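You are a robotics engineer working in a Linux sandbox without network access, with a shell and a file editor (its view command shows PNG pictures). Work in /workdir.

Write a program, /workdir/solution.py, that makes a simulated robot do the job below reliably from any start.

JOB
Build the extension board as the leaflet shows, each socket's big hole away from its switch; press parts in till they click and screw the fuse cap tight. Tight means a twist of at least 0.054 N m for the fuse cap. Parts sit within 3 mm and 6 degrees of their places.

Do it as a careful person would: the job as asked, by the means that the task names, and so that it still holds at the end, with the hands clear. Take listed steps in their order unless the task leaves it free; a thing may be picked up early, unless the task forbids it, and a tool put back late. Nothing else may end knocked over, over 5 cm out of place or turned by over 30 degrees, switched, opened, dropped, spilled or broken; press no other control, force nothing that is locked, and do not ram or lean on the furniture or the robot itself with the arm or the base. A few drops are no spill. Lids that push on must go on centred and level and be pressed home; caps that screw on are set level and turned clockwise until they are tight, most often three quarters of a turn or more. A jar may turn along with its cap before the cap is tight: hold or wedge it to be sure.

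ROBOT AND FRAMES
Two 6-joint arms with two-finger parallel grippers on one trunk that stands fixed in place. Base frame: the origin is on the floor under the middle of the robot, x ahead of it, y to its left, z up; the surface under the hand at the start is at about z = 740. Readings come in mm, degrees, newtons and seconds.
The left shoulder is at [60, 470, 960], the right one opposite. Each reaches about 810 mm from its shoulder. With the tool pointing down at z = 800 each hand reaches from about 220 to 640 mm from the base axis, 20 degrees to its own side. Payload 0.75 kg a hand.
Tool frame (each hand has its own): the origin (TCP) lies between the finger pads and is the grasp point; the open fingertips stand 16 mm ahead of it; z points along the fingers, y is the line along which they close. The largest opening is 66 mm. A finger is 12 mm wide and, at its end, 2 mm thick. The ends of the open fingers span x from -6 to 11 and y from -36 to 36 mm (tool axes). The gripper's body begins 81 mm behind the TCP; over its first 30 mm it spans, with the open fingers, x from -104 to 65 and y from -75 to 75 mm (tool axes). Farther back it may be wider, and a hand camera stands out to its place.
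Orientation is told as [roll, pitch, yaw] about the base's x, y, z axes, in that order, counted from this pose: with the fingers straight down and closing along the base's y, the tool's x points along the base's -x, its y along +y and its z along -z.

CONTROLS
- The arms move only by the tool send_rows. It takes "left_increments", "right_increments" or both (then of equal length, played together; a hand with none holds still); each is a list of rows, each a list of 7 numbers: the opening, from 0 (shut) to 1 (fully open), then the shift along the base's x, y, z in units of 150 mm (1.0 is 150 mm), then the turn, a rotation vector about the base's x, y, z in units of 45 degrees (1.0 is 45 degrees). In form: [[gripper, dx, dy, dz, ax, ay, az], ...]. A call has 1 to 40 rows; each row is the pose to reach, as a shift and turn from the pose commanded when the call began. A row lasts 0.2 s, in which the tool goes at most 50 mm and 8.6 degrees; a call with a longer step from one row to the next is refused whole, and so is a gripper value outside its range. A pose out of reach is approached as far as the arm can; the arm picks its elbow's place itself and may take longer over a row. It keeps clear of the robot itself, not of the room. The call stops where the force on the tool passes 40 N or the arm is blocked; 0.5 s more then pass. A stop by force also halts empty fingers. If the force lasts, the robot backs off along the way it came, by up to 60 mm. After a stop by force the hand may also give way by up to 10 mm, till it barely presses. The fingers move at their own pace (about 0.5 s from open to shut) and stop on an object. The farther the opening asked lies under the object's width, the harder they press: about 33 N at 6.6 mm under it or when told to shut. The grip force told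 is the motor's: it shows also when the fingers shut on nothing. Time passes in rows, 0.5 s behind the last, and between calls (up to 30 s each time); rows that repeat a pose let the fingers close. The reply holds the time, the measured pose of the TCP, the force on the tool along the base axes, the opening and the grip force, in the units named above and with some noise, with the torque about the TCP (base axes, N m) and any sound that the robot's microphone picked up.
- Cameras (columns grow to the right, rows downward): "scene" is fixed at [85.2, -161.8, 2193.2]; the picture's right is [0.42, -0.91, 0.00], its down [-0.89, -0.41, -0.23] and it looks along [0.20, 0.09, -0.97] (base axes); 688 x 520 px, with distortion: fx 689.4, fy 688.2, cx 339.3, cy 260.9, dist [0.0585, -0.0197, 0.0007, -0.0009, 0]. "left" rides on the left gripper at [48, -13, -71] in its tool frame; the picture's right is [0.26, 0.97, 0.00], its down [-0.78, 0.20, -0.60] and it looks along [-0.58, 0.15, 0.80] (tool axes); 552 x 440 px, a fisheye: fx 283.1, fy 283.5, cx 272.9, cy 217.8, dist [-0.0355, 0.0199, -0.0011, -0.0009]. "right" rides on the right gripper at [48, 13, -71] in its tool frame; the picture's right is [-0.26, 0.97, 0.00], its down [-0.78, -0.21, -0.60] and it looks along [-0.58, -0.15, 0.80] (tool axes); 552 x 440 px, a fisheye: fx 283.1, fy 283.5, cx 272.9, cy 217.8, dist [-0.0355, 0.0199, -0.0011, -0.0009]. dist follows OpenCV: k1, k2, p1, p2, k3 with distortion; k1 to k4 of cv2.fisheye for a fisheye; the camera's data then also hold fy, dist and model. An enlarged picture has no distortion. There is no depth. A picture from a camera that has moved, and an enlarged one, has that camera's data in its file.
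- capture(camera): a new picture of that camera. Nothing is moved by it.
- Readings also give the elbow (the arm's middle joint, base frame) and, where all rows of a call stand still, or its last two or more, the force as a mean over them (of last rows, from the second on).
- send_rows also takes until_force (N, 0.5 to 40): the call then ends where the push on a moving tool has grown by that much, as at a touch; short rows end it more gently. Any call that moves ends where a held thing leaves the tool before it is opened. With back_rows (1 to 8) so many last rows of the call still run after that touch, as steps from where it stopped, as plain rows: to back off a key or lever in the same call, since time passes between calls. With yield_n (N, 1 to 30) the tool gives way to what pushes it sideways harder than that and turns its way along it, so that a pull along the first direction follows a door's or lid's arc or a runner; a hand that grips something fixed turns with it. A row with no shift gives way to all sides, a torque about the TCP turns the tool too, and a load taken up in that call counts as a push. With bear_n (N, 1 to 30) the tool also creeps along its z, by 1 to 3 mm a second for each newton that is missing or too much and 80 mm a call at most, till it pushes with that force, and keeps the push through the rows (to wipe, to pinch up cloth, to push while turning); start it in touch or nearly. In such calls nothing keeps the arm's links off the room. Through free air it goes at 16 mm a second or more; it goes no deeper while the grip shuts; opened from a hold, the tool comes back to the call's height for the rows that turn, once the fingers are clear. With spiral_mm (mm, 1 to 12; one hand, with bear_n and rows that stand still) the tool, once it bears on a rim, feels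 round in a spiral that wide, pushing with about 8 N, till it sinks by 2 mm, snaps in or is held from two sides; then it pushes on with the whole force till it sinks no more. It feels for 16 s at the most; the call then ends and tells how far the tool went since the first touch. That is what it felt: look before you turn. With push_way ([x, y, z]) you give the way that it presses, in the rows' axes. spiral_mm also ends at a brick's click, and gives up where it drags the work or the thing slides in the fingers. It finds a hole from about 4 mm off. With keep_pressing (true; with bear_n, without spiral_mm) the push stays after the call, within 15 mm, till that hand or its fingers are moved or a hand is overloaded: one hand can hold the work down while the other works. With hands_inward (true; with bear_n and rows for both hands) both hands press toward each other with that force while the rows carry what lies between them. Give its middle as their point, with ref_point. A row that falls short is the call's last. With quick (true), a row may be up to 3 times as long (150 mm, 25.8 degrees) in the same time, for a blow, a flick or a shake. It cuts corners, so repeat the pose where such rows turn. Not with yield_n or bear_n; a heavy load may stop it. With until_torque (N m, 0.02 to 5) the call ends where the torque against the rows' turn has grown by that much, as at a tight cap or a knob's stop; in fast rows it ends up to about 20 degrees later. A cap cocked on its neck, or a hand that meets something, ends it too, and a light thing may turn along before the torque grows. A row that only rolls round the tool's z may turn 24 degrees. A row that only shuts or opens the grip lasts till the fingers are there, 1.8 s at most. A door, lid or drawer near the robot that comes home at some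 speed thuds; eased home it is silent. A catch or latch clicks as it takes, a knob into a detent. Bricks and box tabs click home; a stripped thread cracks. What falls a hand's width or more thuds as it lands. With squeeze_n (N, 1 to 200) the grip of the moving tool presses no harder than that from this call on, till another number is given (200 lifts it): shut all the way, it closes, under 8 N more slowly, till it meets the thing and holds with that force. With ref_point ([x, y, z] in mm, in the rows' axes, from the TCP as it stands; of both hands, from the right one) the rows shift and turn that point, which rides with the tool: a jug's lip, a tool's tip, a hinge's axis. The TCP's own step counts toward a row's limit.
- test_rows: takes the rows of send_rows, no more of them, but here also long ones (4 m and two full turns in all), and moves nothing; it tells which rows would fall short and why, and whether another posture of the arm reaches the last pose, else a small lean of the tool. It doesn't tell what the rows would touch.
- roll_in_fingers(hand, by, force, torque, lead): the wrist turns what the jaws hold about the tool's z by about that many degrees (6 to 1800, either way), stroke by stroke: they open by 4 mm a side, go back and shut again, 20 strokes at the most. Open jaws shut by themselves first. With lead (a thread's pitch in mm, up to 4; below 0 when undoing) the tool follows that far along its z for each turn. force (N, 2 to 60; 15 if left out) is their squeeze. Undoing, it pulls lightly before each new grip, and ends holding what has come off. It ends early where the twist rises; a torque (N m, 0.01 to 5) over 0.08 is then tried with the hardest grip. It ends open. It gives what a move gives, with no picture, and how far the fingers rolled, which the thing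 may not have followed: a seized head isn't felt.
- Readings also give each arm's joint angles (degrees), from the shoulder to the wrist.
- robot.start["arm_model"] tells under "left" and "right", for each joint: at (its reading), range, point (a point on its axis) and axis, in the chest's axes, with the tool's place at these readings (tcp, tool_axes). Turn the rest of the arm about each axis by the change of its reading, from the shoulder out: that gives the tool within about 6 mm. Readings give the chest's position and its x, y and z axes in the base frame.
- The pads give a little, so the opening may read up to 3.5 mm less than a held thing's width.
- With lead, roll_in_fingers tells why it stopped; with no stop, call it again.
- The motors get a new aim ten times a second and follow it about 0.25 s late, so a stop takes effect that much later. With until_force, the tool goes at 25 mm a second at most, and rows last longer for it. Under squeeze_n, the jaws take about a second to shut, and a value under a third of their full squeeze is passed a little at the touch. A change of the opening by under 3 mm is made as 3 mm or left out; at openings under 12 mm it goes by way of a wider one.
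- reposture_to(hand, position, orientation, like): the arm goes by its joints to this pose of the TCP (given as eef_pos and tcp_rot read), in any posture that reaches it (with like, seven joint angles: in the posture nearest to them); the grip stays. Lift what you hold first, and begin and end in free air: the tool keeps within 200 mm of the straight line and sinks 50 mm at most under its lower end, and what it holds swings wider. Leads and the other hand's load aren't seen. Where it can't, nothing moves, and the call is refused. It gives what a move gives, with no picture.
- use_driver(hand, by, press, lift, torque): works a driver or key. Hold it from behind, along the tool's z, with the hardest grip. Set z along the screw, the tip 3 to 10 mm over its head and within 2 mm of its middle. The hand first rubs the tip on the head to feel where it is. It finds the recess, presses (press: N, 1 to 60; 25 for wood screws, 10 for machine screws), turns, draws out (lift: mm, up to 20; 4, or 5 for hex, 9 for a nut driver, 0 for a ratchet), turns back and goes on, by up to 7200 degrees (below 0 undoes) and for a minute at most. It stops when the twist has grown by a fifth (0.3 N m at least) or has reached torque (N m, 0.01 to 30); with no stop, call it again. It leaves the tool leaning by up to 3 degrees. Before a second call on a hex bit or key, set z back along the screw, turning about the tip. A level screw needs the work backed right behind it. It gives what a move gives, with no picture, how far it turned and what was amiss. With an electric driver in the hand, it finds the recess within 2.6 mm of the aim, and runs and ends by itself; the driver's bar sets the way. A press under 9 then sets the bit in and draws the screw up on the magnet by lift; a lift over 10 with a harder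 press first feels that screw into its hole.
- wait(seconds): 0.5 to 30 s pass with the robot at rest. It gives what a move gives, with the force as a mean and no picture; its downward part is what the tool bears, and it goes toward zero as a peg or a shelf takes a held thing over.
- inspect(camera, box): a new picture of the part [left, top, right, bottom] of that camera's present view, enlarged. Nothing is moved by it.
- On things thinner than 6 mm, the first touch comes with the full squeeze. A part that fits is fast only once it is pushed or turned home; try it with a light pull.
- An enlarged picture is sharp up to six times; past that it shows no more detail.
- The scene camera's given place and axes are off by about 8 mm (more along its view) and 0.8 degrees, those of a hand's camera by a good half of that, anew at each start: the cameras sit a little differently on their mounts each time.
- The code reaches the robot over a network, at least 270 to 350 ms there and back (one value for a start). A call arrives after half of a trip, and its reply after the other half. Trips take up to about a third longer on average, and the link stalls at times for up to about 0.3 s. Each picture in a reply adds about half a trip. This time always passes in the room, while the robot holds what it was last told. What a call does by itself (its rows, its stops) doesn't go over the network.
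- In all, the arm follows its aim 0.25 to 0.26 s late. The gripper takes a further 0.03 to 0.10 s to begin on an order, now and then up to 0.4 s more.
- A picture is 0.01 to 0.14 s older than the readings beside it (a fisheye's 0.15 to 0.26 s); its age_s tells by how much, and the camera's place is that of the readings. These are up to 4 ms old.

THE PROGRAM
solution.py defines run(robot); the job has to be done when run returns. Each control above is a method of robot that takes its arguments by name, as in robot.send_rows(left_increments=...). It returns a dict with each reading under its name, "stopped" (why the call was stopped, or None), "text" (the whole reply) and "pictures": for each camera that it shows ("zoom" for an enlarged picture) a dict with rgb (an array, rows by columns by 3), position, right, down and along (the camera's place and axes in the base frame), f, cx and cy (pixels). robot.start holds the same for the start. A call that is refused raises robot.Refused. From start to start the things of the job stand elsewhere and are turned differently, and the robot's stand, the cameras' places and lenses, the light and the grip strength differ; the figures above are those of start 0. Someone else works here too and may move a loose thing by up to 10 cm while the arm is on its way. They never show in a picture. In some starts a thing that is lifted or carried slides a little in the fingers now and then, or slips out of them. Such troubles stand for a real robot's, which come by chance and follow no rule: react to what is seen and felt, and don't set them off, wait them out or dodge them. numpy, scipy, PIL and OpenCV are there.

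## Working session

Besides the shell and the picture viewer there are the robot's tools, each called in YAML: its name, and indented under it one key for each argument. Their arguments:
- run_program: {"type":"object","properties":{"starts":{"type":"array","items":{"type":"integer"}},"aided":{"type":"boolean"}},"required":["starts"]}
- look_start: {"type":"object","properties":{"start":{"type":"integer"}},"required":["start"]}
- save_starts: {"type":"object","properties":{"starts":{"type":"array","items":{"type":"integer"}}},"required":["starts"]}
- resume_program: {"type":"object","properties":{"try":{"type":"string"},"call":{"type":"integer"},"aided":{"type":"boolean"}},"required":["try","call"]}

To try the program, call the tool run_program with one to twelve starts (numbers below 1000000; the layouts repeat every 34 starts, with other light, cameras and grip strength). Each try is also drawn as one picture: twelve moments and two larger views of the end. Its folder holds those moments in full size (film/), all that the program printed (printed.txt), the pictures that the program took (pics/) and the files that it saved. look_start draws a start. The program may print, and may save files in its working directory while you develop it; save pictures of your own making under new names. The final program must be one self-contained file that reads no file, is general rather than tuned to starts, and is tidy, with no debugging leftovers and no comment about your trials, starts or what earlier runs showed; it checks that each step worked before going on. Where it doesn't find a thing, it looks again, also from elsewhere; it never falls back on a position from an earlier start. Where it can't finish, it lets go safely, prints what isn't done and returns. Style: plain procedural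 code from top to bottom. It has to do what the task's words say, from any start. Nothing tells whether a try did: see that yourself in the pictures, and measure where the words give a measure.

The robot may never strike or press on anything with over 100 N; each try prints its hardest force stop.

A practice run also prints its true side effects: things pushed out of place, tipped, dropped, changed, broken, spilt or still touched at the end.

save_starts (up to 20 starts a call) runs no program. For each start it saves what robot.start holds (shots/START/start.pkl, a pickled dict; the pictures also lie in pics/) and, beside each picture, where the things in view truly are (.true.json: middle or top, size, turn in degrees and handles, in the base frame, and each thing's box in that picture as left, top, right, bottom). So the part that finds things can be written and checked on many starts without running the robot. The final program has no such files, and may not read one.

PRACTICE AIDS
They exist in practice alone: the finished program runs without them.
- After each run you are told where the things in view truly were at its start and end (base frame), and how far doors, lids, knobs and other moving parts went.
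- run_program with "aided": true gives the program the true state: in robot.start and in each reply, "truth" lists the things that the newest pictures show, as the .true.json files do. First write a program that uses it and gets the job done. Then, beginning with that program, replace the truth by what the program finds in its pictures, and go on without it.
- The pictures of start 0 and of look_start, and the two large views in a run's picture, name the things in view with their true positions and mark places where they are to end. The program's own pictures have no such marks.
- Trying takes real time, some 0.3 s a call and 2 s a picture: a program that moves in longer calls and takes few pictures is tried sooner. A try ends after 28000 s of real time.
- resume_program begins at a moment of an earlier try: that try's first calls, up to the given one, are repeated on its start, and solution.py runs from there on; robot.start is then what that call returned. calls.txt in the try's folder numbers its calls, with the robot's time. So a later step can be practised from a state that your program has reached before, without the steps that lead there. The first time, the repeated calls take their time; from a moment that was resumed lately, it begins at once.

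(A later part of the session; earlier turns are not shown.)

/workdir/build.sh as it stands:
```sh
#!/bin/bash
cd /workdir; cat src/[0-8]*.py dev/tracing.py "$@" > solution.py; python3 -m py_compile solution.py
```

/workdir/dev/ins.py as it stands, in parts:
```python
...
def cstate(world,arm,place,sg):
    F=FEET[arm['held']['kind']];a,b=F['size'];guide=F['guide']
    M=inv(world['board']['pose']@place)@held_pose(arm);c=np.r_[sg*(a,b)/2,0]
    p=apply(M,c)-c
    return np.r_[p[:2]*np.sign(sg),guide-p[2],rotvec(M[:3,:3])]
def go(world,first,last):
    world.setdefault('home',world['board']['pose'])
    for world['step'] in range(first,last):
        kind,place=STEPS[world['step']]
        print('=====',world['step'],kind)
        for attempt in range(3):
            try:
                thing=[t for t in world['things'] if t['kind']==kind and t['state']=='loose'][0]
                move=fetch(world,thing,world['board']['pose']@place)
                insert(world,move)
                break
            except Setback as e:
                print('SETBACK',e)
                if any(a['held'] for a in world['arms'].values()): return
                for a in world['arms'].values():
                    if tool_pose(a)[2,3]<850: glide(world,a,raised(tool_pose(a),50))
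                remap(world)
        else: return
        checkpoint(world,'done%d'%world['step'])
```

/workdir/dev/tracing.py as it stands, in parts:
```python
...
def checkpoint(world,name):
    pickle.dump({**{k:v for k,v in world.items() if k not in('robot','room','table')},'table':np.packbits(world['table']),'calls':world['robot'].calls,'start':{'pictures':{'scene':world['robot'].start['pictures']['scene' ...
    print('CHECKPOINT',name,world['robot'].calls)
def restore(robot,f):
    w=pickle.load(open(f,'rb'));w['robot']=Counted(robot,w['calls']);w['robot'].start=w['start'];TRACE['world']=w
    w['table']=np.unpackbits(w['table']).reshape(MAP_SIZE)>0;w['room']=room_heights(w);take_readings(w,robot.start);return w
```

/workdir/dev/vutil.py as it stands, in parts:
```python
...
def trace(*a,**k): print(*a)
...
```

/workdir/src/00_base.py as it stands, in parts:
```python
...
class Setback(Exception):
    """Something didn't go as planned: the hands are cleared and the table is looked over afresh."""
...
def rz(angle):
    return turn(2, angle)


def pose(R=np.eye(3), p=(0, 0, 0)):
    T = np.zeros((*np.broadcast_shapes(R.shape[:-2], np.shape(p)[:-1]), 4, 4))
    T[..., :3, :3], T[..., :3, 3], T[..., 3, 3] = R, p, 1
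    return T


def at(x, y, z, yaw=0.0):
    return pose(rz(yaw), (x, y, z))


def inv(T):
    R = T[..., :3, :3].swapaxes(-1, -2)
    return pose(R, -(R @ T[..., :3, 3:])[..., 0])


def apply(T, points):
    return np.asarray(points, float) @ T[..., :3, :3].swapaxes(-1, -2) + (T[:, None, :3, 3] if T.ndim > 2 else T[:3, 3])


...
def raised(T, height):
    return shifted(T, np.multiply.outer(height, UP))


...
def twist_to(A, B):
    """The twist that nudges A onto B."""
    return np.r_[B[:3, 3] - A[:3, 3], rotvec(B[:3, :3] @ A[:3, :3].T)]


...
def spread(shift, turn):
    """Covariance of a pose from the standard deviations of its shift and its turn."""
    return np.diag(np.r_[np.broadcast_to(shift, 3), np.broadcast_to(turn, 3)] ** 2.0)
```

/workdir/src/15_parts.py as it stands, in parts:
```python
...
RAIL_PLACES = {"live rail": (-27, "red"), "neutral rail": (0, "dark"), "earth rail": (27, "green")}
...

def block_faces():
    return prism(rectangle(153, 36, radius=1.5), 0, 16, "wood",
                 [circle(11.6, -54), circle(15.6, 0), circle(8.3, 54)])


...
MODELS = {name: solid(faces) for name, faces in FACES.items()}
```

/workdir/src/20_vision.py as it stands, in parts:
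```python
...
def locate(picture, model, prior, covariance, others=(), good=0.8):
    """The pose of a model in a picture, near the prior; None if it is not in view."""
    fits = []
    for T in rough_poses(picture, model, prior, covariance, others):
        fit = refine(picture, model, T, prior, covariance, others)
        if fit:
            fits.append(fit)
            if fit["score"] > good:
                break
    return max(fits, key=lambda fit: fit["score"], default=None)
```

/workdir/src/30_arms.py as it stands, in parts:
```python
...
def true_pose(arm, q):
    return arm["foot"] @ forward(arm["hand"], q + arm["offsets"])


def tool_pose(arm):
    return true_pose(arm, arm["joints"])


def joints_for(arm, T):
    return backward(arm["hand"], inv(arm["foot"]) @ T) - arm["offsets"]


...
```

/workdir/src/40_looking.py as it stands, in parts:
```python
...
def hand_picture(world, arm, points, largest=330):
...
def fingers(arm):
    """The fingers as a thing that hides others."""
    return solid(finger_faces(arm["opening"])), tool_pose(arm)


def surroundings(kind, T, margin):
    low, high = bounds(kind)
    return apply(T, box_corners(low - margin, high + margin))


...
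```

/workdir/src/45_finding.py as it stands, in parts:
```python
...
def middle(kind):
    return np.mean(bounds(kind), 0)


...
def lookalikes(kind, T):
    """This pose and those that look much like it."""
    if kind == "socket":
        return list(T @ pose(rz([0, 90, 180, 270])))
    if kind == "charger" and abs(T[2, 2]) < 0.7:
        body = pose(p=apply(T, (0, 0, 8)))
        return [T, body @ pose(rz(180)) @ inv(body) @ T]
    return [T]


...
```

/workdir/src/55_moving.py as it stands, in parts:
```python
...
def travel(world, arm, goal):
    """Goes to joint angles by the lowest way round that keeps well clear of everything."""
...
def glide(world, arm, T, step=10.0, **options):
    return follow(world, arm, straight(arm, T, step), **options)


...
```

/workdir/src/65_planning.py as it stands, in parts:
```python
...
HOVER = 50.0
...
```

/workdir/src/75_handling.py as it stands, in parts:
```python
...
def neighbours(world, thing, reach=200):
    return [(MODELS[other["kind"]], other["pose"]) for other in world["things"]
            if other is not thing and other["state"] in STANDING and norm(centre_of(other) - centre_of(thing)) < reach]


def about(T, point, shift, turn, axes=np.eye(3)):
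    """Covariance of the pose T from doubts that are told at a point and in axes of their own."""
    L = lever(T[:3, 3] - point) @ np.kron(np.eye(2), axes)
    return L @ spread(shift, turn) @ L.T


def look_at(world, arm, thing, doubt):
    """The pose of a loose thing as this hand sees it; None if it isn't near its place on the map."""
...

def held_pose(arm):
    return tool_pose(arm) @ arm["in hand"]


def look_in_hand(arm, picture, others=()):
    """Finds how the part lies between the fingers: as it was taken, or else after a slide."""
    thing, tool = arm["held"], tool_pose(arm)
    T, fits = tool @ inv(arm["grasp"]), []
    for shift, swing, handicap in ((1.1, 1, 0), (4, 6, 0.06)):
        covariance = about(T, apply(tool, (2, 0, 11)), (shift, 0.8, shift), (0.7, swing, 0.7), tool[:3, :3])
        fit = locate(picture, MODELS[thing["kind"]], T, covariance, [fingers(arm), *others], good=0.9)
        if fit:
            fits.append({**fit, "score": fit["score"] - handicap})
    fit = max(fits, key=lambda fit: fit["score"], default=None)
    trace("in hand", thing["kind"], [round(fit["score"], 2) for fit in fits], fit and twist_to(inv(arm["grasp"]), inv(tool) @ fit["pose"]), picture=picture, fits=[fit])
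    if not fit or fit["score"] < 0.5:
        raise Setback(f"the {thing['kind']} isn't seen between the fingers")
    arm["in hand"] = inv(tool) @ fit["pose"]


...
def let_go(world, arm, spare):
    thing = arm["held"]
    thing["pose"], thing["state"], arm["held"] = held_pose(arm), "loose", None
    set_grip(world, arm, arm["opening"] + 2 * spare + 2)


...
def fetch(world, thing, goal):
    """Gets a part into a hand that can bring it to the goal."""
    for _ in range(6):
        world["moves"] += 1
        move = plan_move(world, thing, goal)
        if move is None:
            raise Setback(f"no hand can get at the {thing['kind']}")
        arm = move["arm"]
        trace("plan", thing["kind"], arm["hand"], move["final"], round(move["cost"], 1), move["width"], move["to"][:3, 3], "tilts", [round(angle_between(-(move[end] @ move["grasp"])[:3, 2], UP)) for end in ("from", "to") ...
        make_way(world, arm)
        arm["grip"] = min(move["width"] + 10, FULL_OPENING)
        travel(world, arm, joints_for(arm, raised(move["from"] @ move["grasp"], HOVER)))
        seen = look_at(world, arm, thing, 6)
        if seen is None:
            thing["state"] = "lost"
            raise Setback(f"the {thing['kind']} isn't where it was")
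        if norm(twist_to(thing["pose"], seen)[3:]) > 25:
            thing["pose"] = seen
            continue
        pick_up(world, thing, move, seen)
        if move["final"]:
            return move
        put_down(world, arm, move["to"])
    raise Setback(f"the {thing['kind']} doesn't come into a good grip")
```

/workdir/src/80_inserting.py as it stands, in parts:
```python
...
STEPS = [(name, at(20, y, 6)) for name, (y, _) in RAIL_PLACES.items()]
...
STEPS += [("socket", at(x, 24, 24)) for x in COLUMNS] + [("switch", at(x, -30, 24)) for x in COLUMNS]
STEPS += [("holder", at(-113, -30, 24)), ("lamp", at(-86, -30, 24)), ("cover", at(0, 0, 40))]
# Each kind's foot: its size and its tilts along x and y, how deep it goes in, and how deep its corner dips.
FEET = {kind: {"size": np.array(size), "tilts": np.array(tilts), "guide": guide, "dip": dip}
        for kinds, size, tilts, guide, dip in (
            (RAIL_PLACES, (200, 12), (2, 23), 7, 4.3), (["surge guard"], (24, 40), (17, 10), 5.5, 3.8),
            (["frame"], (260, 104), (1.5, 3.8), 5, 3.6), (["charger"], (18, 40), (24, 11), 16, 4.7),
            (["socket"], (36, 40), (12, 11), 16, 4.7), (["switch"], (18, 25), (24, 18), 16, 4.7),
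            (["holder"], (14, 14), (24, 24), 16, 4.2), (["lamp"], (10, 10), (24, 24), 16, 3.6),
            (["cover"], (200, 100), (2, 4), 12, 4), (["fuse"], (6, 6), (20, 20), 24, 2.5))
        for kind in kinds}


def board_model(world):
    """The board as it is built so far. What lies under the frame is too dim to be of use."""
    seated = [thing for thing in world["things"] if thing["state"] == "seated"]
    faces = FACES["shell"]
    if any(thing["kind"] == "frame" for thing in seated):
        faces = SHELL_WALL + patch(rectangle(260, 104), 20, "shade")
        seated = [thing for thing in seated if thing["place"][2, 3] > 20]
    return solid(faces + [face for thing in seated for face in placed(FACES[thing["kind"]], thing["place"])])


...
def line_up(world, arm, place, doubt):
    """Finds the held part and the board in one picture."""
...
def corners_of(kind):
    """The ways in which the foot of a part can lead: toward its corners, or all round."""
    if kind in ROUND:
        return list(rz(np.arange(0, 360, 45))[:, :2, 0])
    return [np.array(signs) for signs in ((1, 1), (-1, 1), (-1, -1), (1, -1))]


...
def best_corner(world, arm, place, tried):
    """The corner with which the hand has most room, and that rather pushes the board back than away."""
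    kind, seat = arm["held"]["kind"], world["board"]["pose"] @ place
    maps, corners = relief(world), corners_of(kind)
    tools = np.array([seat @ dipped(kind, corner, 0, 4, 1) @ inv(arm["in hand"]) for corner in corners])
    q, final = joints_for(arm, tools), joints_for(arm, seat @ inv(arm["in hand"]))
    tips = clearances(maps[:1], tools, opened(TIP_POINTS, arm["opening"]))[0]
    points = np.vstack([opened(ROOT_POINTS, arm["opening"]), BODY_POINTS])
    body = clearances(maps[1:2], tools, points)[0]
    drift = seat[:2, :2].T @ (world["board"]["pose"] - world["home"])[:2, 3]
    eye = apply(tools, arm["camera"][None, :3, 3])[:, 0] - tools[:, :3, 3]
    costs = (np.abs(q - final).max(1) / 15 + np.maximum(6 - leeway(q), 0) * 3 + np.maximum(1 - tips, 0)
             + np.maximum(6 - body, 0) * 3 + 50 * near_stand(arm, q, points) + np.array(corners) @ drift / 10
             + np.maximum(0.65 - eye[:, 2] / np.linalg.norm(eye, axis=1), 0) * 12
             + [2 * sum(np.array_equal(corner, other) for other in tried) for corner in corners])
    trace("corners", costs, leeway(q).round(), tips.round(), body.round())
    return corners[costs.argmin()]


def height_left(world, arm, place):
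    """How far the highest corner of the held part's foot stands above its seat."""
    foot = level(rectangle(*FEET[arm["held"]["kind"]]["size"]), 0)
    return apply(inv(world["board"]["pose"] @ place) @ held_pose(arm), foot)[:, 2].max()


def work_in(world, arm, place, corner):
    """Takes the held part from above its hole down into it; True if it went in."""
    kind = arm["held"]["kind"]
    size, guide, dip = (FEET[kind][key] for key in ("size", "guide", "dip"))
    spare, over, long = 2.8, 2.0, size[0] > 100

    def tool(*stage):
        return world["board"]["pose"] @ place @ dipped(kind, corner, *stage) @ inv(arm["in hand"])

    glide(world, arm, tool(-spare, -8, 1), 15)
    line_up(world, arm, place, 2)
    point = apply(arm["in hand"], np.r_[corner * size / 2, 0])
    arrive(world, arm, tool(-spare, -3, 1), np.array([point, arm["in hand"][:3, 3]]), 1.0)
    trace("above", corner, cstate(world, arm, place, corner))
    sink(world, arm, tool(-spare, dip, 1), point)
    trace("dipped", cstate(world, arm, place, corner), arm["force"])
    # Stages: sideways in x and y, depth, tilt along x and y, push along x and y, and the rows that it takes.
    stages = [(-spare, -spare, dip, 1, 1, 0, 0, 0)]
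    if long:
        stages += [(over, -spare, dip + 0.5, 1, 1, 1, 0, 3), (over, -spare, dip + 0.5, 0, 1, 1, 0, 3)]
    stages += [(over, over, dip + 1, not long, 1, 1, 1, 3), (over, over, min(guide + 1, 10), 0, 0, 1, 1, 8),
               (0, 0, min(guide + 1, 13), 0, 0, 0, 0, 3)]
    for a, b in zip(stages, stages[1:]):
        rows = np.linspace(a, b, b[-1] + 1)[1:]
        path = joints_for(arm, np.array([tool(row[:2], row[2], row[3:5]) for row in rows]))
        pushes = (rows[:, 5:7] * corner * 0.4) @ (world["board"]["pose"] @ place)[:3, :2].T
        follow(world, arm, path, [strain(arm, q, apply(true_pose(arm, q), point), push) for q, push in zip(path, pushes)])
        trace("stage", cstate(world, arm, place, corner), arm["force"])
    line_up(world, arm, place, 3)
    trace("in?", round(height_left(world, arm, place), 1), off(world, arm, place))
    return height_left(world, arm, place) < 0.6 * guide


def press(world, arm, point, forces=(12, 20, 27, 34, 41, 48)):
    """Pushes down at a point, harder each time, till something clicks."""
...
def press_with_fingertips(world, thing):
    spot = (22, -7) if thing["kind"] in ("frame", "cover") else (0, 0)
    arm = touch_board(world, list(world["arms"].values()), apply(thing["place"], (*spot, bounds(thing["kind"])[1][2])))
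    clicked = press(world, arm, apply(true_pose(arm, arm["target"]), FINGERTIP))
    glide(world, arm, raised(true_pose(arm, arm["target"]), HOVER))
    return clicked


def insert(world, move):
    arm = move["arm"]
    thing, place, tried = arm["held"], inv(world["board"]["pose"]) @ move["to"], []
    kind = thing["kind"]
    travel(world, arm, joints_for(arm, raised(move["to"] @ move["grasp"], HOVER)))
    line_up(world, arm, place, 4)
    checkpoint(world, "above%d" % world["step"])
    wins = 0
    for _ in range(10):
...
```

resume_program:
  try: "033_start0"
  call: 693

```text
start 0: the program ran to its end; ended at 1691 s after 153 calls; force stops 0; side effects: none; picture: runs/035_start0/film.png
truly, at the start (base frame, mm): board shell middle [438.0, 24.0, 757.0], turned -91.0 degrees; earth rail middle [377.0, 322.0, 748.0], turned -67.0 degrees; neutral rail middle [305.0, 364.0, 748.0], turned 87.0 degrees; live rail middle [247.0, 272.0, 748.0], turned 89.0 degrees; surge guard middle [242.0, -253.0, 748.0], turned 26.0 degrees; grid frame middle [564.0, 444.0, 746.0], turned -69.0 degrees; socket module middle [594.0, 174.0, 754.0], turned 115.0 degrees; switch module middle [458.0, -195.0, 751.0], turned 3.0 degrees; socket module middle [311.0, 103.0, 754.0], turned -75.0 degrees; switch module middle [285.0, -402.0, 751.0], turned 12.0 degrees; socket module middle [333.0, 35.0, 754.0], turned 176.0 degrees; switch module middle [342.0, -306.0, 751.0], turned 134.0 degrees; socket module middle [325.0, -158.0, 754.0], turned 103.0 degrees; switch module middle [387.0, -382.0, 751.0], turned -23.0 degrees; charging module middle [303.0, -91.0, 751.0], turned -168.0 degrees; pilot lamp middle [556.0, 267.0, 747.0], turned 33.0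 degrees
truly, at the end (base frame, mm): board shell middle [411.0, 45.0, 757.0], turned -85.0 degrees; neutral rail middle [413.0, 25.0, 754.0], turned -85.0 degrees; live rail middle [386.0, 23.0, 754.0], turned -85.0 degrees; cartridge fuse middle [596.0, -76.0, 760.0], turned -77.0 degrees; grid frame middle [411.0, 45.0, 775.0], turned -85.0 degrees; socket module middle [430.0, 103.0, 778.0], turned -85.0 degrees; switch module middle [458.0, -195.0, 751.0], turned 3.0 degrees; socket module middle [434.0, 51.0, 778.0], turned -85.0 degrees; switch module middle [285.0, -402.0, 751.0], turned 12.0 degrees; socket module middle [443.0, -52.0, 779.0], turned -85.0 degrees; switch module middle [376.0, 99.0, 778.0], turned -84.0 degrees; socket module middle [439.0, 0.0, 778.0], turned -84.0 degrees; switch module middle [387.0, -382.0, 751.0], turned -23.0 degrees; charging module middle [426.0, 153.0, 778.0], turned 94.0 degrees; pilot lamp middle [374.0, 128.0, 779.0], turned 4.0 degrees; fuse holder middle [371.0, 155.0, 782.0], turned 43.0 degrees
812] above [0. 1.] [ -0.23  -2.97  -3.21 -23.96   0.12   0.06] 
[814] dipped [  0.14  -3.15   3.1  -23.89  -0.06  -0.16] [0.9 0.1 5.2] 
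[815] stage [ -0.73  -0.99   4.59 -24.11   0.16  -0.19] [-10.2   5.8   3.2] 
[816] stage [ 0.37  1.81 10.18  0.05 -0.02 -0.57] [ 5.3 -5.1 -2.4] 
[817] stage [-0.42  1.11 12.41  0.36 -0.04 -0.3 ] [ 0.9 -0.3 -1. ] 
[818] in hand lamp [(0.81), (0.72)] [1.72 0.59 0.37 0.07 0.67 0.17] #33
[818] board 0.8 [-0.01 -0.22  0.28 -0.04 -0.15  0.28] #34
[818] in? 3.1 [-0.24 -0.34  3.05  0.13  0.64 -0.78] 
[819] corners [ 0.21 -0.3   1.67  2.31  6.36 27.43  4.63  1.86] [17. 14. 20. 31. 14. -1. 21. 28.] [ 3.  6. 12. 12. 12. 12. 12.  9.] [34. 25. 29. 28. 31. 30. 43. 34.] 
[821] in hand lamp [(0.67), (0.61)] [1.45 0.44 0.31 0.08 0.07 0.05] #35
[821] board 0.82 [-2.51  1.1  -0.22 -0.06  0.09  0.46] #36
[822] above [0.71 0.71] [ -2.39  -1.79  -1.86 -16.82  16.94   0.03] 
[825] dipped [ -2.72  -2.18   2.27 -16.83  16.83  -0.04] [ 0.4 -0.7  8.7] 
[826] stage [ -1.77   0.19   4.91 -17.28  17.68  -0.03] [-8.8 10.3  3.5] 
[827] stage [ 0.98  2.45  9.94 -0.03  0.17 -0.2 ] [ 5.3 -5.5 -2.9] 
[828] stage [ 0.19  1.61 12.86  0.34 -0.24 -0.37] [ 5.7 -5.5 -2.5] 
[829] in hand lamp [(0.79), (0.71)] [1.92 0.53 0.31 0.23 1.35 0.08] #37
[829] board 0.82 [ 0.42 -0.45  0.48  0.1   0.01  0.08] #38
[829] in? 2.9 [-0.09 -0.28  2.78  0.21  0.93 -0.47] 
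[830] corners [ 0.08  1.51  1.55  2.47  6.7  30.67  4.79  1.87] [18. 15. 21. 32. 13. -2. 20. 28.] [ 3.  6. 12. 12. 12. 12. 11.  6.] [34. 26. 29. 27. 31. 29. 43. 35.] 
[832] in hand lamp [(0.75), (0.74)] [ 2.58 -0.03  0.48  1.    2.22 -0.02] #39
[832] board 0.83 [-2.79  1.59 -0.06 -0.03 -0.04  0.56] #40
[834] above [1. 0.] [-2.25  0.   -3.88  0.02 23.82  0.01] 
[836] dipped [-2.03  0.    3.25  0.31 23.91 -0.  ] [ 1.2 -0.8  2.2] 
[837] stage [-2.85  0.    4.68  0.05 24.59  0.38] [-6.1 10.8  3.8] 
[838] stage [1.42 0.   9.58 0.02 0.09 0.56] [ 5.2 -3.1 -0.6] 
[839] stage [ 1.26  0.   12.15  0.2  -0.43  0.6 ] [ 3.5 -3.1 -0.8] 
[840] in hand lamp [(0.76), (0.77)] [3.65 0.45 0.44 0.14 5.67 0.18] #41
[840] board 0.82 [-0.05 -0.48 -0.08  0.05  0.17 -0.05] #42
[840] in? 4.3 [0.1  0.33 3.94 1.21 2.94 0.51] 
[840] TRIES lamp 3 3 
[842] ROBOT send_rows heard: snap
[842] press 12 [ 1.3  -0.31 -1.23 -0.34 -0.2   0.65] [ 3.4 -3.9 15.7] 
[843] pressed True [-1.02  1.82 -1.19  1.06  3.02  0.56] 
[846] board 0.86 [-0.28  0.41  0.26  0.01  0.11  0.1 ] #43
[846] check 0.9 [-0.16 -0.01  0.35  0.12  0.19 -0.05] #44
CHECKPOINT done15 846
```

```bash
cd /workdir; grep -v "corners" runs/035_start0/printed.txt | cut -c1-150 | head -120
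```

```text
===== 14 holder
[693] plan holder right False 7.2 19.6 [241.68 -22.23 740.  ] tilts [43, 45] 
[695] look holder [(0.83)] [-3.15 -4.    0.73 -0.87 -1.22 -1.52] #1
[698] at grasp [-0.46  0.6  -0.62 -0.01  0.15  0.12] [-1.8 -2.1  3.2] 
[699] shut 18.2 19.6 [ 0.27  1.21 -0.55 -0.08 -0.03  0.49] [-2.3 -3.3  3.8] 
[702] in hand holder [(0.82), (0.75)] [-0.87  1.05 -0.19 -0.24  0.12 -0.15] #2
[704] put down [ 0.85  1.41  0.22  0.19 -0.15  0.1 ] [-2.2 -4.5  5.4] 
[706] plan holder left True 0.0 19.6 [392.05 135.41 763.71] tilts [0, 1] 
[709] look holder [(0.8)] [ 1.3   1.86 -0.05  0.16  0.06  2.8 ] #3
[712] at grasp [-0.04  0.27  0.3   0.09 -0.3   0.05] [ 0.2 -1.   2.2] 
[713] shut 18.2 19.6 [-0.58  0.11  0.15  0.03 -0.08  0.06] [0.4 0.3 5.1] 
[716] in hand holder [(0.67), (0.64)] [ 1.69  0.67  0.21 -0.4  -0.62  0.  ] #4
[716] board 0.77 [-0.71  0.89 -0.02 -0.02  0.55  0.14] #5
CHECKPOINT above14 716
[718] in hand holder [(0.63), (0.64)] [ 2.29  0.52 -1.16 -0.36 -0.73  0.04] #6
[718] board 0.81 [ 0.04  0.03  0.44 -0.15  0.24 -0.13] #7
[722] above [0. 1.] [  0.6   -2.98  -3.72 -23.7   -0.05   0.12] 
[725] dipped [  0.67  -2.84   1.58 -23.83  -0.24  -0.08] [-0.2  1.4 11. ] 
[726] stage [  0.44  -2.51   1.79 -24.68   0.12  -0.66] [-11.6   8.9  10.8] 
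[727] stage [-0.29  3.2  11.64  0.07 -0.08 -0.46] [ 3.9 -4.6 -2.3] 
[728] stage [-0.21  2.26 13.83  0.28 -0.2  -0.3 ] [ 4.7 -2.7  4.1] 
[730] in hand holder [(0.57), (0.56)] [ 1.74  0.89 -0.03 -0.15 -0.06  0.09] #8
[730] board 0.71 [ 0.88 -0.48 -0.09  0.09  0.09 -0.07] #9
[730] in? 0.9 [ 0.37  0.05  0.84  0.17  0.37 -0.29] 
[733] in hand holder [(0.68), (0.65)] [ 1.23  0.84 -0.08 -0.38 -1.03  0.16] #10
[733] board 0.89 [-3.69  1.11 -0.01  0.05  0.02  0.74] #11
[735] above [0.71 0.71] [ -2.06  -2.13  -1.77 -16.95  17.06   0.06] 
[738] dipped [ -1.64  -2.55   2.92 -17.04  17.09  -0.16] [ 2.3 -0.4  9.1] 
[739] stage [ -1.15   0.35   5.89 -17.5   17.82  -0.07] [-7.9  9.   3.3] 
[740] stage [ 1.13  1.89 10.44 -0.19  0.43 -0.17] [ 5.2 -5.1 -2.8] 
[741] stage [ 1.11  1.72 13.04  0.4  -0.08 -0.25] [ 6.5 -6.  -0.5] 
[742] in hand holder [(0.64), (0.58)] [ 0.99  0.45  0.11  0.37 -0.59 -0.02] #12
[742] board 0.81 [ 0.16 -0.53  0.27  0.11  0.07  0.11] #13
[742] in? 2.4 [ 1.53 -0.41  2.33 -0.26  0.24 -0.18] 
[745] in hand holder [(0.62), (0.62)] [ 2.75  0.41 -1.22  0.16  0.87  0.05] #14
[745] board 0.87 [-3.54  1.34 -0.38  0.04 -0.27  0.72] #15
[747] above [1. 0.] [-2.17  0.   -2.51 -0.17 23.97 -0.15] 
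[749] dipped [-2.98  0.    4.38  0.31 24.06 -0.21] [0.5 0.9 3. ] 
[750] stage [-3.    0.    4.68 -0.02 24.65  0.1 ] [-6.5 10.3  4.5] 
[751] stage [ 4.52  0.    3.48  0.62 -0.45  0.25] [ 1.9 -2.7  5.2] 
[752] stage [ 4.61  0.    3.76  0.71 -0.95  0.21] [-2.2  1.3 13.9] 
[753] in hand holder [(0.44), (0.77)] [ 8.45  0.79 -1.84 -0.71 13.71  0.25] #16
[753] board 0.79 [ 0.13 -0.31  0.18 -0.02  0.12  0.02] #17
[753] in? 14.3 [-0.75  0.35 12.63  1.7  11.9   0.11] 
[756] in hand holder [(0.44), (0.66)] [ 6.83  1.13 -1.53 -1.02 11.2   0.33] #18
[756] board 0.78 [-3.76  0.78  0.24 -0.11  0.09  0.61] #19
[758] above [0.71 0.71] [ -1.34  -1.87  -3.08 -16.66  16.87   0.27] 
[761] dipped [ -1.72  -2.76   2.4  -16.78  16.85   0.2 ] [-0.1 -0.2 11.8] 
[762] stage [ -0.91   0.16   6.25 -17.19  17.17   0.06] [-7.1  7.3  4.6] 
[763] stage [ 1.38  1.95 10.75  0.08  0.22  0.43] [ 5.4 -3.6 -3.5] 
[764] stage [ 0.94  1.73 13.63  0.42 -0.3   0.23] [ 3.6 -4.3 -0.2] 
[766] in hand holder [(0.44), (0.61)] [ 8.2   0.58 -1.81 -0.27 13.85  0.2 ] #20
[766] board 0.81 [-0.22 -0.47  0.45  0.29  0.17  0.05] #21
[766] in? 2.5 [-0.24 -0.41  2.2  -0.18  2.03  0.21] 
[766] TRIES holder 3 4 
[768] press 12 [ 1.08 -0.66 -0.62  0.19 -0.84 -0.56] [ 3.6 -4.5 12.6] 
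[769] ROBOT send_rows heard: snap
[769] press 20 [ 1.23  0.05 -1.96  0.41 -0.97 -1.12] [ 6.5 -8.  20.2] 
[770] pressed True [-1.95  0.99 -0.22  0.04  2.48 -0.81] 
[773] board 0.82 [-1.16  0.54  0.11 -0.   -0.1   0.37] #22
[773] check 0.91 [-0.14 -0.24  0.35  0.03 -0.25 -0.  ] #23
CHECKPOINT done14 773
===== 15 lamp
[773] plan lamp left False 11.3 14 [610.7  311.96 747.04] tilts [0, 0] 
[775] look lamp [(0.81)] [ 4.63  4.16 -0.58  0.05  0.08 -1.73] #24
[779] at grasp [ 0.04 -1.    1.02  0.01 -0.19 -0.12] [2.2 0.5 1.3] 
[780] shut 12.5 14 [-0.78 -1.15  0.41 -0.03  0.07 -0.52] [ 0.4 -0.5  7.3] 
[783] in hand lamp [(0.83), (0.81)] [-0.07  0.58  0.12  0.01  0.16  0.77] #25
[785] put down [-0.01 -0.02  0.88 -0.06  0.1  -0.28] [-0.4  0.2  1. ] 
[787] plan lamp left False 7.3 14 [474.2  303.29 740.  ] tilts [45, 45] 
[789] look lamp [(0.79)] [-0.08  0.37 -0.01  0.17 -0.35 -0.4 ] #26
[791] at grasp [ 0.51 -0.89  2.85  0.05  0.22 -0.2 ] [-3.5  2.5  2.4] 
[792] shut 12.5 14 [ 1.11 -1.36  2.25 -0.03  0.05 -0.25] [-4.4  2.5  2.5] 
[795] in hand lamp [(0.78), (0.71)] [ 0.23  0.56 -0.13 -0.09  0.47 -0.1 ] #27
[797] put down [ 0.3   0.68  1.48 -0.07 -0.28 -0.19] [-6.7  0.3  3.4] 
[799] plan lamp left True 0.0 14 [382.14 111.37 764.72] tilts [0, 1] 
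[801] look lamp [(0.69)] [ 0.64  1.84  0.24  0.48  0.18 -0.7 ] #28
[804] at grasp [-2.14  0.23 -0.75  0.04  0.61  0.05] [-1.8  0.7  2.9] 
[805] shut 12.5 14 [-2.35  0.32 -1.25  0.03  0.62  0.04] [-1.2  1.1  4.2] 
[808] in hand lamp [(0.64), (0.57)] [ 1.37  0.69  0.04 -0.63 -0.04 -0.05] #29
[808] board 0.86 [-0.11 -0.1  -0.33 -0.05 -0.21  0.13] #30
CHECKPOINT above15 808
[810] in hand lamp [(0.79), (0.73)] [ 1.47  0.37  0.19 -0.04  0.02 -0.03] #31
[810] board 0.82 [-0.02  0.22 -0.32 -0.05 -0.13 -0.26] #32
[812] above [0. 1.] [ -0.23  -2.97  -3.21 -23.96   0.12   0.06] 
[814] dipped [  0.14  -3.15   3.1  -23.89  -0.06  -0.16] [0.9 0.1 5.2] 
[815] stage [ -0.73  -0.99   4.59 -24.11   0.16  -0.19] [-10.2   5.8   3.2] 
[816] stage [ 0.37  1.81 10.18  0.05 -0.02 -0.57] [ 5.3 -5.1 -2.4] 
[817] stage [-0.42  1.11 12.41  0.36 -0.04 -0.3 ] [ 0.9 -0.3 -1. ] 
[818] in hand lamp [(0.81), (0.72)] [1.72 0.59 0.37 0.07 0.67 0.17] #33
[818] board 0.8 [-0.01 -0.22  0.28 -0.04 -0.15  0.28] #34
[818] in? 3.1 [-0.24 -0.34  3.05  0.13  0.64 -0.78] 
[821] in hand lamp [(0.67), (0.61)] [1.45 0.44 0.31 0.08 0.07 0.05] #35
[821] board 0.82 [-2.51  1.1  -0.22 -0.06  0.09  0.46] #36
[822] above [0.71 0.71] [ -2.39  -1.79  -1.86 -16.82  16.94   0.03] 
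[825] dipped [ -2.72  -2.18   2.27 -16.83  16.83  -0.04] [ 0.4 -0.7  8.7] 
[826] stage [ -1.77   0.19   4.91 -17.28  17.68  -0.03] [-8.8 10.3  3.5] 
[827] stage [ 0.98  2.45  9.94 -0.03  0.17 -0.2 ] [ 5.3 -5.5 -2.9] 
[828] stage [ 0.19  1.61 12.86  0.34 -0.24 -0.37] [ 5.7 -5.5 -2.5] 
[829] in hand lamp [(0.79), (0.71)] [1.92 0.53 0.31 0.23 1.35 0.08] #37
[829] board 0.82 [ 0.42 -0.45  0.48  0.1   0.01  0.08] #38
[829] in? 2.9 [-0.09 -0.28  2.78  0.21  0.93 -0.47] 
[832] in hand lamp [(0.75), (0.74)] [ 2.58 -0.03  0.48  1.    2.22 -0.02] #39
[832] board 0.83 [-2.79  1.59 -0.06 -0.03 -0.04  0.56] #40
[834] above [1. 0.] [-2.25  0.   -3.88  0.02 23.82  0.01] 
[836] dipped [-2.03  0.    3.25  0.31 23.91 -0.  ] [ 1.2 -0.8  2.2] 
[837] stage [-2.85  0.    4.68  0.05 24.59  0.38] [-6.1 10.8  3.8] 
[838] stage [1.42 0.   9.58 0.02 0.09 0.56] [ 5.2 -3.1 -0.6] 
[839] stage [ 1.26  0.   12.15  0.2  -0.43  0.6 ] [ 3.5 -3.1 -0.8] 
[840] in hand lamp [(0.76), (0.77)] [3.65 0.45 0.44 0.14 5.67 0.18] #41
[840] board 0.82 [-0.05 -0.48 -0.08  0.05  0.17 -0.05] #42
[840] in? 4.3 [0.1  0.33 3.94 1.21 2.94 0.51] 
[840] TRIES lamp 3 3 
[842] ROBOT send_rows heard: snap
[842] press 12 [ 1.3  -0.31 -1.23 -0.34 -0.2   0.65] [ 3.4 -3.9 15.7] 
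[843] pressed True [-1.02  1.82 -1.19  1.06  3.02  0.56] 
[846] board 0.86 [-0.28  0.41  0.26  0.01  0.11  0.1 ] #43
[846] check 0.9 [-0.16 -0.01  0.35  0.12  0.19 -0.05] #44
CHECKPOINT done15 846
```

```bash
cd /workdir && python3 - <<'E'
s=open('src/80_inserting.py').read()
old=s[s.index("STEPS += [(\"holder\""):s.index('def board_model')]
new='''STEPS += [("holder", at(-113, -30, 24)), ("lamp", at(-86, -30, 24)), ("cover", at(0, 0, 40))]
STEPS += [("fuse", at(-113, -30, 36)), ("cap", at(-113, -30, 52))]
# Each kind's foot: its size and its tilts along x and y; the room that its corner is given; and how far
# under the rim it lies when dipped, when fully worked in and when seated. The cover's holes go over the
# modules, so its corner is that of the modules and its room lies outward.
FEET = {kind: dict(zip(("size", "tilts", "spare", "dip", "depth", "guide"), map(np.array, values)))
        for kinds, *values in (
            (RAIL_PLACES, (200, 12), (2, 23), 2.8, 4.3, 8, 7),
            (["surge guard"], (24, 40), (17, 10), 2.8, 3.8, 6, 5.5),
            (["frame"], (260, 104), (1.5, 3.8), 2.8, 3.6, 5.5, 5),
            (["charger"], (18, 40), (24, 11), 2.8, 4.7, 13, 16),
            (["socket"], (36, 40), (12, 11), 2.8, 4.7, 13, 16),
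            (["switch"], (18, 25), (24, 18), 2.8, 4.5, 13, 16),
            (["holder"], (14, 14), (24, 24), 2.0, 3.6, 13, 16),
            (["lamp"], (10, 10), (24, 24), 1.8, 3.0, 13, 16),
            (["cover"], (240, 93), (9, 7), -2.8, 3.6, 4.5, 12),
            (["fuse"], (6, 6), (24, 24), 1.2, 2.0, 13, 24))
        for kind in kinds}


'''
s=s.replace(old,new)
s=s.replace('''    return [np.array(signs) for signs in ((1, 1), (-1, 1), (-1, -1), (1, -1))]''','''    return [np.array(signs) for signs in ((1, 1), (-1, 1), (-1, -1), (1, -1))[:2 if kind == "cover" else 4]]''')
s=s.replace('''np.array(corners) @ drift / 10''','''np.array(corners) @ drift * FEET[kind]["spare"] / 25''')
old=s[s.index("    size, guide, dip = (FEET"):s.index('    def tool(*stage)')]
s=s.replace(old,'''    size, _, spare, dip, depth, guide = FEET[kind].values()
    over, long = 0.7 * spare, size[0] > 100

''')
s=s.replace('''    stages += [(over, over, dip + 1, not long, 1, 1, 1, 3), (over, over, min(guide + 1, 10), 0, 0, 1, 1, 8),
               (0, 0, min(guide + 1, 13), 0, 0, 0, 0, 3)]''','''    stages += [(over, over, dip + 1, not long, 1, 1, 1, 3), (over, over, min(depth, 2 * dip + 1), 0, 0, 1, 1, 8),
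               (0, 0, depth, 0, 0, 0, 0, 3)]''')
s=s.replace('''pushes = (rows[:, 5:7] * corner * 0.4)''','''pushes = (rows[:, 5:7] * corner * np.copysign(0.4, spare))''')
s=s.replace('''    return height_left(world, arm, place) < 0.6 * guide''','''    return guide - height_left(world, arm, place) > 0.4 * min(depth, guide)''')
old=s[s.index("def insert(world, move):"):]
new='''def release_height(kind):
    """How far above its seat a part is let go, where the fingers can't follow it all the way."""
    return float(FEET[kind]["guide"] - FEET[kind]["depth"] + 1.5) if kind in ("cover", "fuse") else 0.0


def insert(world, move):
    arm = move["arm"]
    thing, tried = arm["held"], []
    kind = thing["kind"]
    place = raised(inv(world["board"]["pose"]) @ move["to"], -release_height(kind))
    travel(world, arm, joints_for(arm, raised(move["to"] @ move["grasp"], HOVER)))
    line_up(world, arm, place, 4)
    checkpoint(world, "above%d" % world["step"])
    wins = 0
    for _ in range(10):
        tried.append(best_corner(world, arm, place, tried))
        if work_in(world, arm, place, tried[-1]):
            wins += 1
            if wins >= world.get("repeat", 1):
                break
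        glide(world, arm, raised(tool_pose(arm), 8 + FEET[kind]["guide"] - height_left(world, arm, place)))
    else:
        raise Setback(f"the {kind} doesn't go in")
    trace("TRIES", kind, wins, len(tried))
    clicked = kind in (*RAIL_PLACES, "fuse")
    if not release_height(kind):
        glide(world, arm, raised(true_pose(arm, arm["target"]), -max(height_left(world, arm, place) - 1, 0)), 3)
        clicked = clicked or press(world, arm, apply(world["board"]["pose"] @ place, middle(kind)), (12, 20, 27))
    let_go(world, arm, 2.5)
    glide(world, arm, raised(true_pose(arm, arm["target"]), HOVER))
    thing.update(state="seated", place=place, pose=world["board"]["pose"] @ place)
    picture = hand_picture(world, arm, surroundings(kind, thing["pose"], 25))
    fit = locate(picture, MODELS[kind], thing["pose"], spread((1.5, 1.5, 4), 1), [fingers(arm), *neighbours(world, thing)])
    trace("check", round(fit["score"], 2), twist_to(np.eye(4), inv(thing["pose"]) @ fit["pose"]), picture=picture, fits=[fit])
    if not clicked:
        trace("fingertips", press_with_fingertips(world, thing))


'''
s=s.replace(old,new)
open('src/80_inserting.py','w').write(s)

s=open('src/75_handling.py').read()
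old=s[s.index("    T, fits = tool @ inv(arm"):s.index('        covariance = about(T, apply(tool')]
s=s.replace(old,'''    fits = []
    for T, shift, swing, handicap in ((tool @ inv(arm["grasp"]), 1.1, 1, 0), (held_pose(arm), 4, 6, 0.06)):
''')
s=s.replace('''        seen = look_at(world, arm, thing, 6)
''','''        seen = look_at_fuse(world, arm, thing) if thing.get("in block") else look_at(world, arm, thing, 6)
''')
s=s.replace('''def held_pose(arm):''','''def look_at_fuse(world, arm, fuse):
    """The fuse is thin, so its block is found first."""
    block = next(thing for thing in world["things"] if thing["kind"] == "block")
    T = look_at(world, arm, block, 6)
    if T is None:
        return None
    block["pose"] = T
    return look_at(world, arm, {**fuse, "pose": T @ FUSE_IN_BLOCK}, 1.5)


def held_pose(arm):''')
s=s.replace('''if other is not thing and other["state"]''','''if other["pose"] is not thing["pose"] and other["kind"] != "fuse" and other["state"]''')
open('src/75_handling.py','w').write(s)
s=open('src/45_finding.py').read()
s=s.replace('''    if kind == "charger" and abs''','''    if kind == "block":
        return list(T @ pose(rz([0, 180])))
    if kind == "charger" and abs''')
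open('src/45_finding.py','w').write(s)
s=open('src/15_parts.py').read()
s=s.replace('''def block_faces():''','''FUSE_IN_BLOCK = at(54, 0, 4)


def block_faces():''')
open('src/15_parts.py','w').write(s)
s=open('dev/ins.py').read()
s=s.replace("move=fetch(world,thing,world['board']['pose']@place)","move=fetch(world,thing,world['board']['pose']@raised(place,release_height(kind)))")
s=s.replace("return np.r_[p[:2]*np.sign(sg),guide-p[2]","return np.r_[p[:2]*np.sign(sg)*np.sign(F['spare']),guide-p[2]")
open('dev/ins.py','w').write(s)
E
cat > dev/e29.py <<'E'
def run(robot):
    world=restore(robot,'/workdir/runs/033_start0/ck_done10.pkl')
    world['repeat']=3
    t=[t for t in world['things'] if t['kind']=='socket' and t['place'][0,3]>90][0]
    print(press_with_fingertips(world,t))
    go(world,16,17)
E
./build.sh dev/ins.py dev/e29.py
```

```text
(no output)
```

resume_program:
  try: "033_start0"
  call: 693

```text
start 0: the program ran to its end; ended at 1670 s after 193 calls; force stops 0; side effects: none; picture: runs/036_start0/film.png
truly, at the start (base frame, mm): board shell middle [438.0, 24.0, 757.0], turned -91.0 degrees; earth rail middle [377.0, 322.0, 748.0], turned -67.0 degrees; neutral rail middle [305.0, 364.0, 748.0], turned 87.0 degrees; live rail middle [247.0, 272.0, 748.0], turned 89.0 degrees; surge guard middle [242.0, -253.0, 748.0], turned 26.0 degrees; grid frame middle [564.0, 444.0, 746.0], turned -69.0 degrees; socket module middle [594.0, 174.0, 754.0], turned 115.0 degrees; switch module middle [458.0, -195.0, 751.0], turned 3.0 degrees; socket module middle [311.0, 103.0, 754.0], turned -75.0 degrees; switch module middle [285.0, -402.0, 751.0], turned 12.0 degrees; socket module middle [333.0, 35.0, 754.0], turned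 176.0 degrees; switch module middle [342.0, -306.0, 751.0], turned 134.0 degrees; socket module middle [325.0, -158.0, 754.0], turned 103.0 degrees; switch module middle [387.0, -382.0, 751.0], turned -23.0 degrees; charging module middle [303.0, -91.0, 751.0], turned -168.0 degrees; pilot lamp middle [556.0, 267.0, 747.0], turned 33.0 degrees
truly, at the end (base frame, mm): board shell middle [421.0, 39.0, 757.0], turned -89.0 degrees; neutral rail middle [422.0, 19.0, 754.0], turned -89.0 degrees; live rail middle [395.0, 18.0, 754.0], turned -89.0 degrees; cartridge fuse middle [596.0, -76.0, 760.0], turned -77.0 degrees; grid frame middle [421.0, 39.0, 775.0], turned -89.0 degrees; socket module middle [444.0, 96.0, 778.0], turned -88.0 degrees; switch module middle [458.0, -195.0, 751.0], turned 3.0 degrees; socket module middle [445.0, 44.0, 778.0], turned -89.0 degrees; switch module middle [285.0, -402.0, 751.0], turned 12.0 degrees; socket module middle [448.0, -60.0, 778.0], turned -89.0 degrees; switch module middle [390.0, 95.0, 778.0], turned -88.0 degrees; socket module middle [446.0, -8.0, 778.0], turned -88.0 degrees; switch module middle [387.0, -382.0, 751.0], turned -23.0 degrees; charging module middle [443.0, 146.0, 778.0], turned 90.0 degrees; pilot lamp middle [556.0, 267.0, 747.0], turned 33.0 degrees; fuse holder middle [406.0, -300.0, 750.0], turned -38.0 degrees
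6.63  0.09  0.15] [ 8.1  9.7 -1.2] 
[823] stage [ 2.28  1.66  4.66 -6.62  0.1   0.08] [ 9.2 10.2 -3.2] 
[824] stage [2.27 1.55 2.37 0.32 0.36 0.05] [ 8.8  9.5 -3.9] 
[825] stage [ 1.57  0.84  3.86  0.04  0.09 -0.13] [-7.4 -9.7  2.9] 
[829] in hand cover [(0.92), (0.85)] [ 0.51  0.62 -0.09 -0.21  0.78 -0.15] #28
[829] board 0.78 [-0.62 -0.66 -0.06  0.05 -0.17  0.03] #29
[829] in? 9.6 [-0.44  0.09  8.04 -0.23  0.66 -0.13] 
[830] corners [10.46 12.82] [18.  4.] [25. 24.] [46. 55.] 
[835] in hand cover [(0.9), (0.85)] [ 0.48  0.52 -0.28 -0.39  0.74 -0.21] #30
[835] board 0.83 [ 0.2   0.07 -0.08 -0.    0.16 -0.04] #31
[838] above [1 1] [-2.04 -3.21 -4.82 -6.83  9.21 -0.09] 
[840] dipped [-2.05 -3.09  3.45 -6.82  9.26  0.03] [1.6 0.7 1.1] 
[841] stage [-0.22 -2.69  5.72 -7.36  9.31 -0.64] [-7.4 -9.2  0.8] 
[842] stage [-0.86 -3.35  5.32 -7.51  0.27 -0.6 ] [ -8.7 -10.3   1.1] 
[843] stage [-1.02 -1.12  5.76 -7.2   0.54 -0.58] [ 9.9  7.4 -3.8] 
[844] stage [ 0.3  -1.25  2.29 -0.52  0.75 -0.74] [ 6.8  4.2 -0.4] 
[845] stage [ 0.83 -2.52  2.14  0.02  0.81 -0.18] [ 5.3  8.  -3.3] 
[849] in hand cover [(0.92), (0.86)] [ 0.49  0.9  -0.51 -0.43 -0.21 -0.42] #32
[849] board 0.8 [-0.19 -0.24  0.31  0.19  0.11  0.18] #33
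[849] in? 12.7 [-1.86  3.57 11.82  0.25 -0.32 -0.19] 
[850] corners [12.47  9.56] [18.  6.] [25. 24.] [45. 54.] 
[855] in hand cover [(0.91), (0.86)] [ 0.36  0.63 -0.51 -0.46 -0.22 -0.3 ] #34
[855] board 0.82 [ 0.48  0.9   0.18 -0.24  0.03 -0.12] #35
[859] above [-1  1] [-3.13 -3.09 -3.59 -6.92 -8.92  0.14] 
[860] dipped [-2.39 -1.75  3.8  -7.1  -9.02  0.12] [-0.6 -1.6  0.4] 
[861] stage [ 2.98 -3.67  3.3  -7.12 -9.33  0.01] [ 8.6 10.3 -1.8] 
[862] stage [ 2.39 -4.32  3.09 -7.32 -0.2  -0.07] [ 9.2  9.5 -3.2] 
[863] stage [ 2.18  1.65  4.66 -7.39 -0.12  0.1 ] [ 9.6  9.2 -3.3] 
[864] stage [ 1.94  1.49  4.19 -0.54 -0.13  0.18] [ 7.6  9.3 -2.7] 
[865] stage [ 1.35  0.66  5.06 -0.56 -0.4  -0.02] [ -8.9 -11.8   3.2] 
[869] in hand cover [(0.92), (0.86)] [ 0.41  0.56 -0.33 -0.45 -0.11 -0.17] #36
[869] board 0.79 [-0.23 -0.78 -0.41 -0.03 -0.24  0.05] #37
[869] in? 10.0 [-0.41  0.21  8.81 -0.87 -0.25 -0.2 ] 
[869] TRIES cover 3 8 
[875] check 0.92 [-0.69  0.33  1.64 -0.24  0.1  -0.13] #38
[879] board 0.79 [ 0.34  1.4   0.64 -0.27 -0.03 -0.25] #39
[883] press 12 [ 0.76 -0.75  1.99 -0.34 -0.28 -0.11] [-1.9  2.9 16.8] 
[884] ROBOT send_rows heard: snap
[884] press 20 [ 0.57 -0.86  0.62 -0.28 -0.36 -0.13] [ 5.1 -5.1 27.5] 
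[886] fingertips True 
CHECKPOINT done16 886
```

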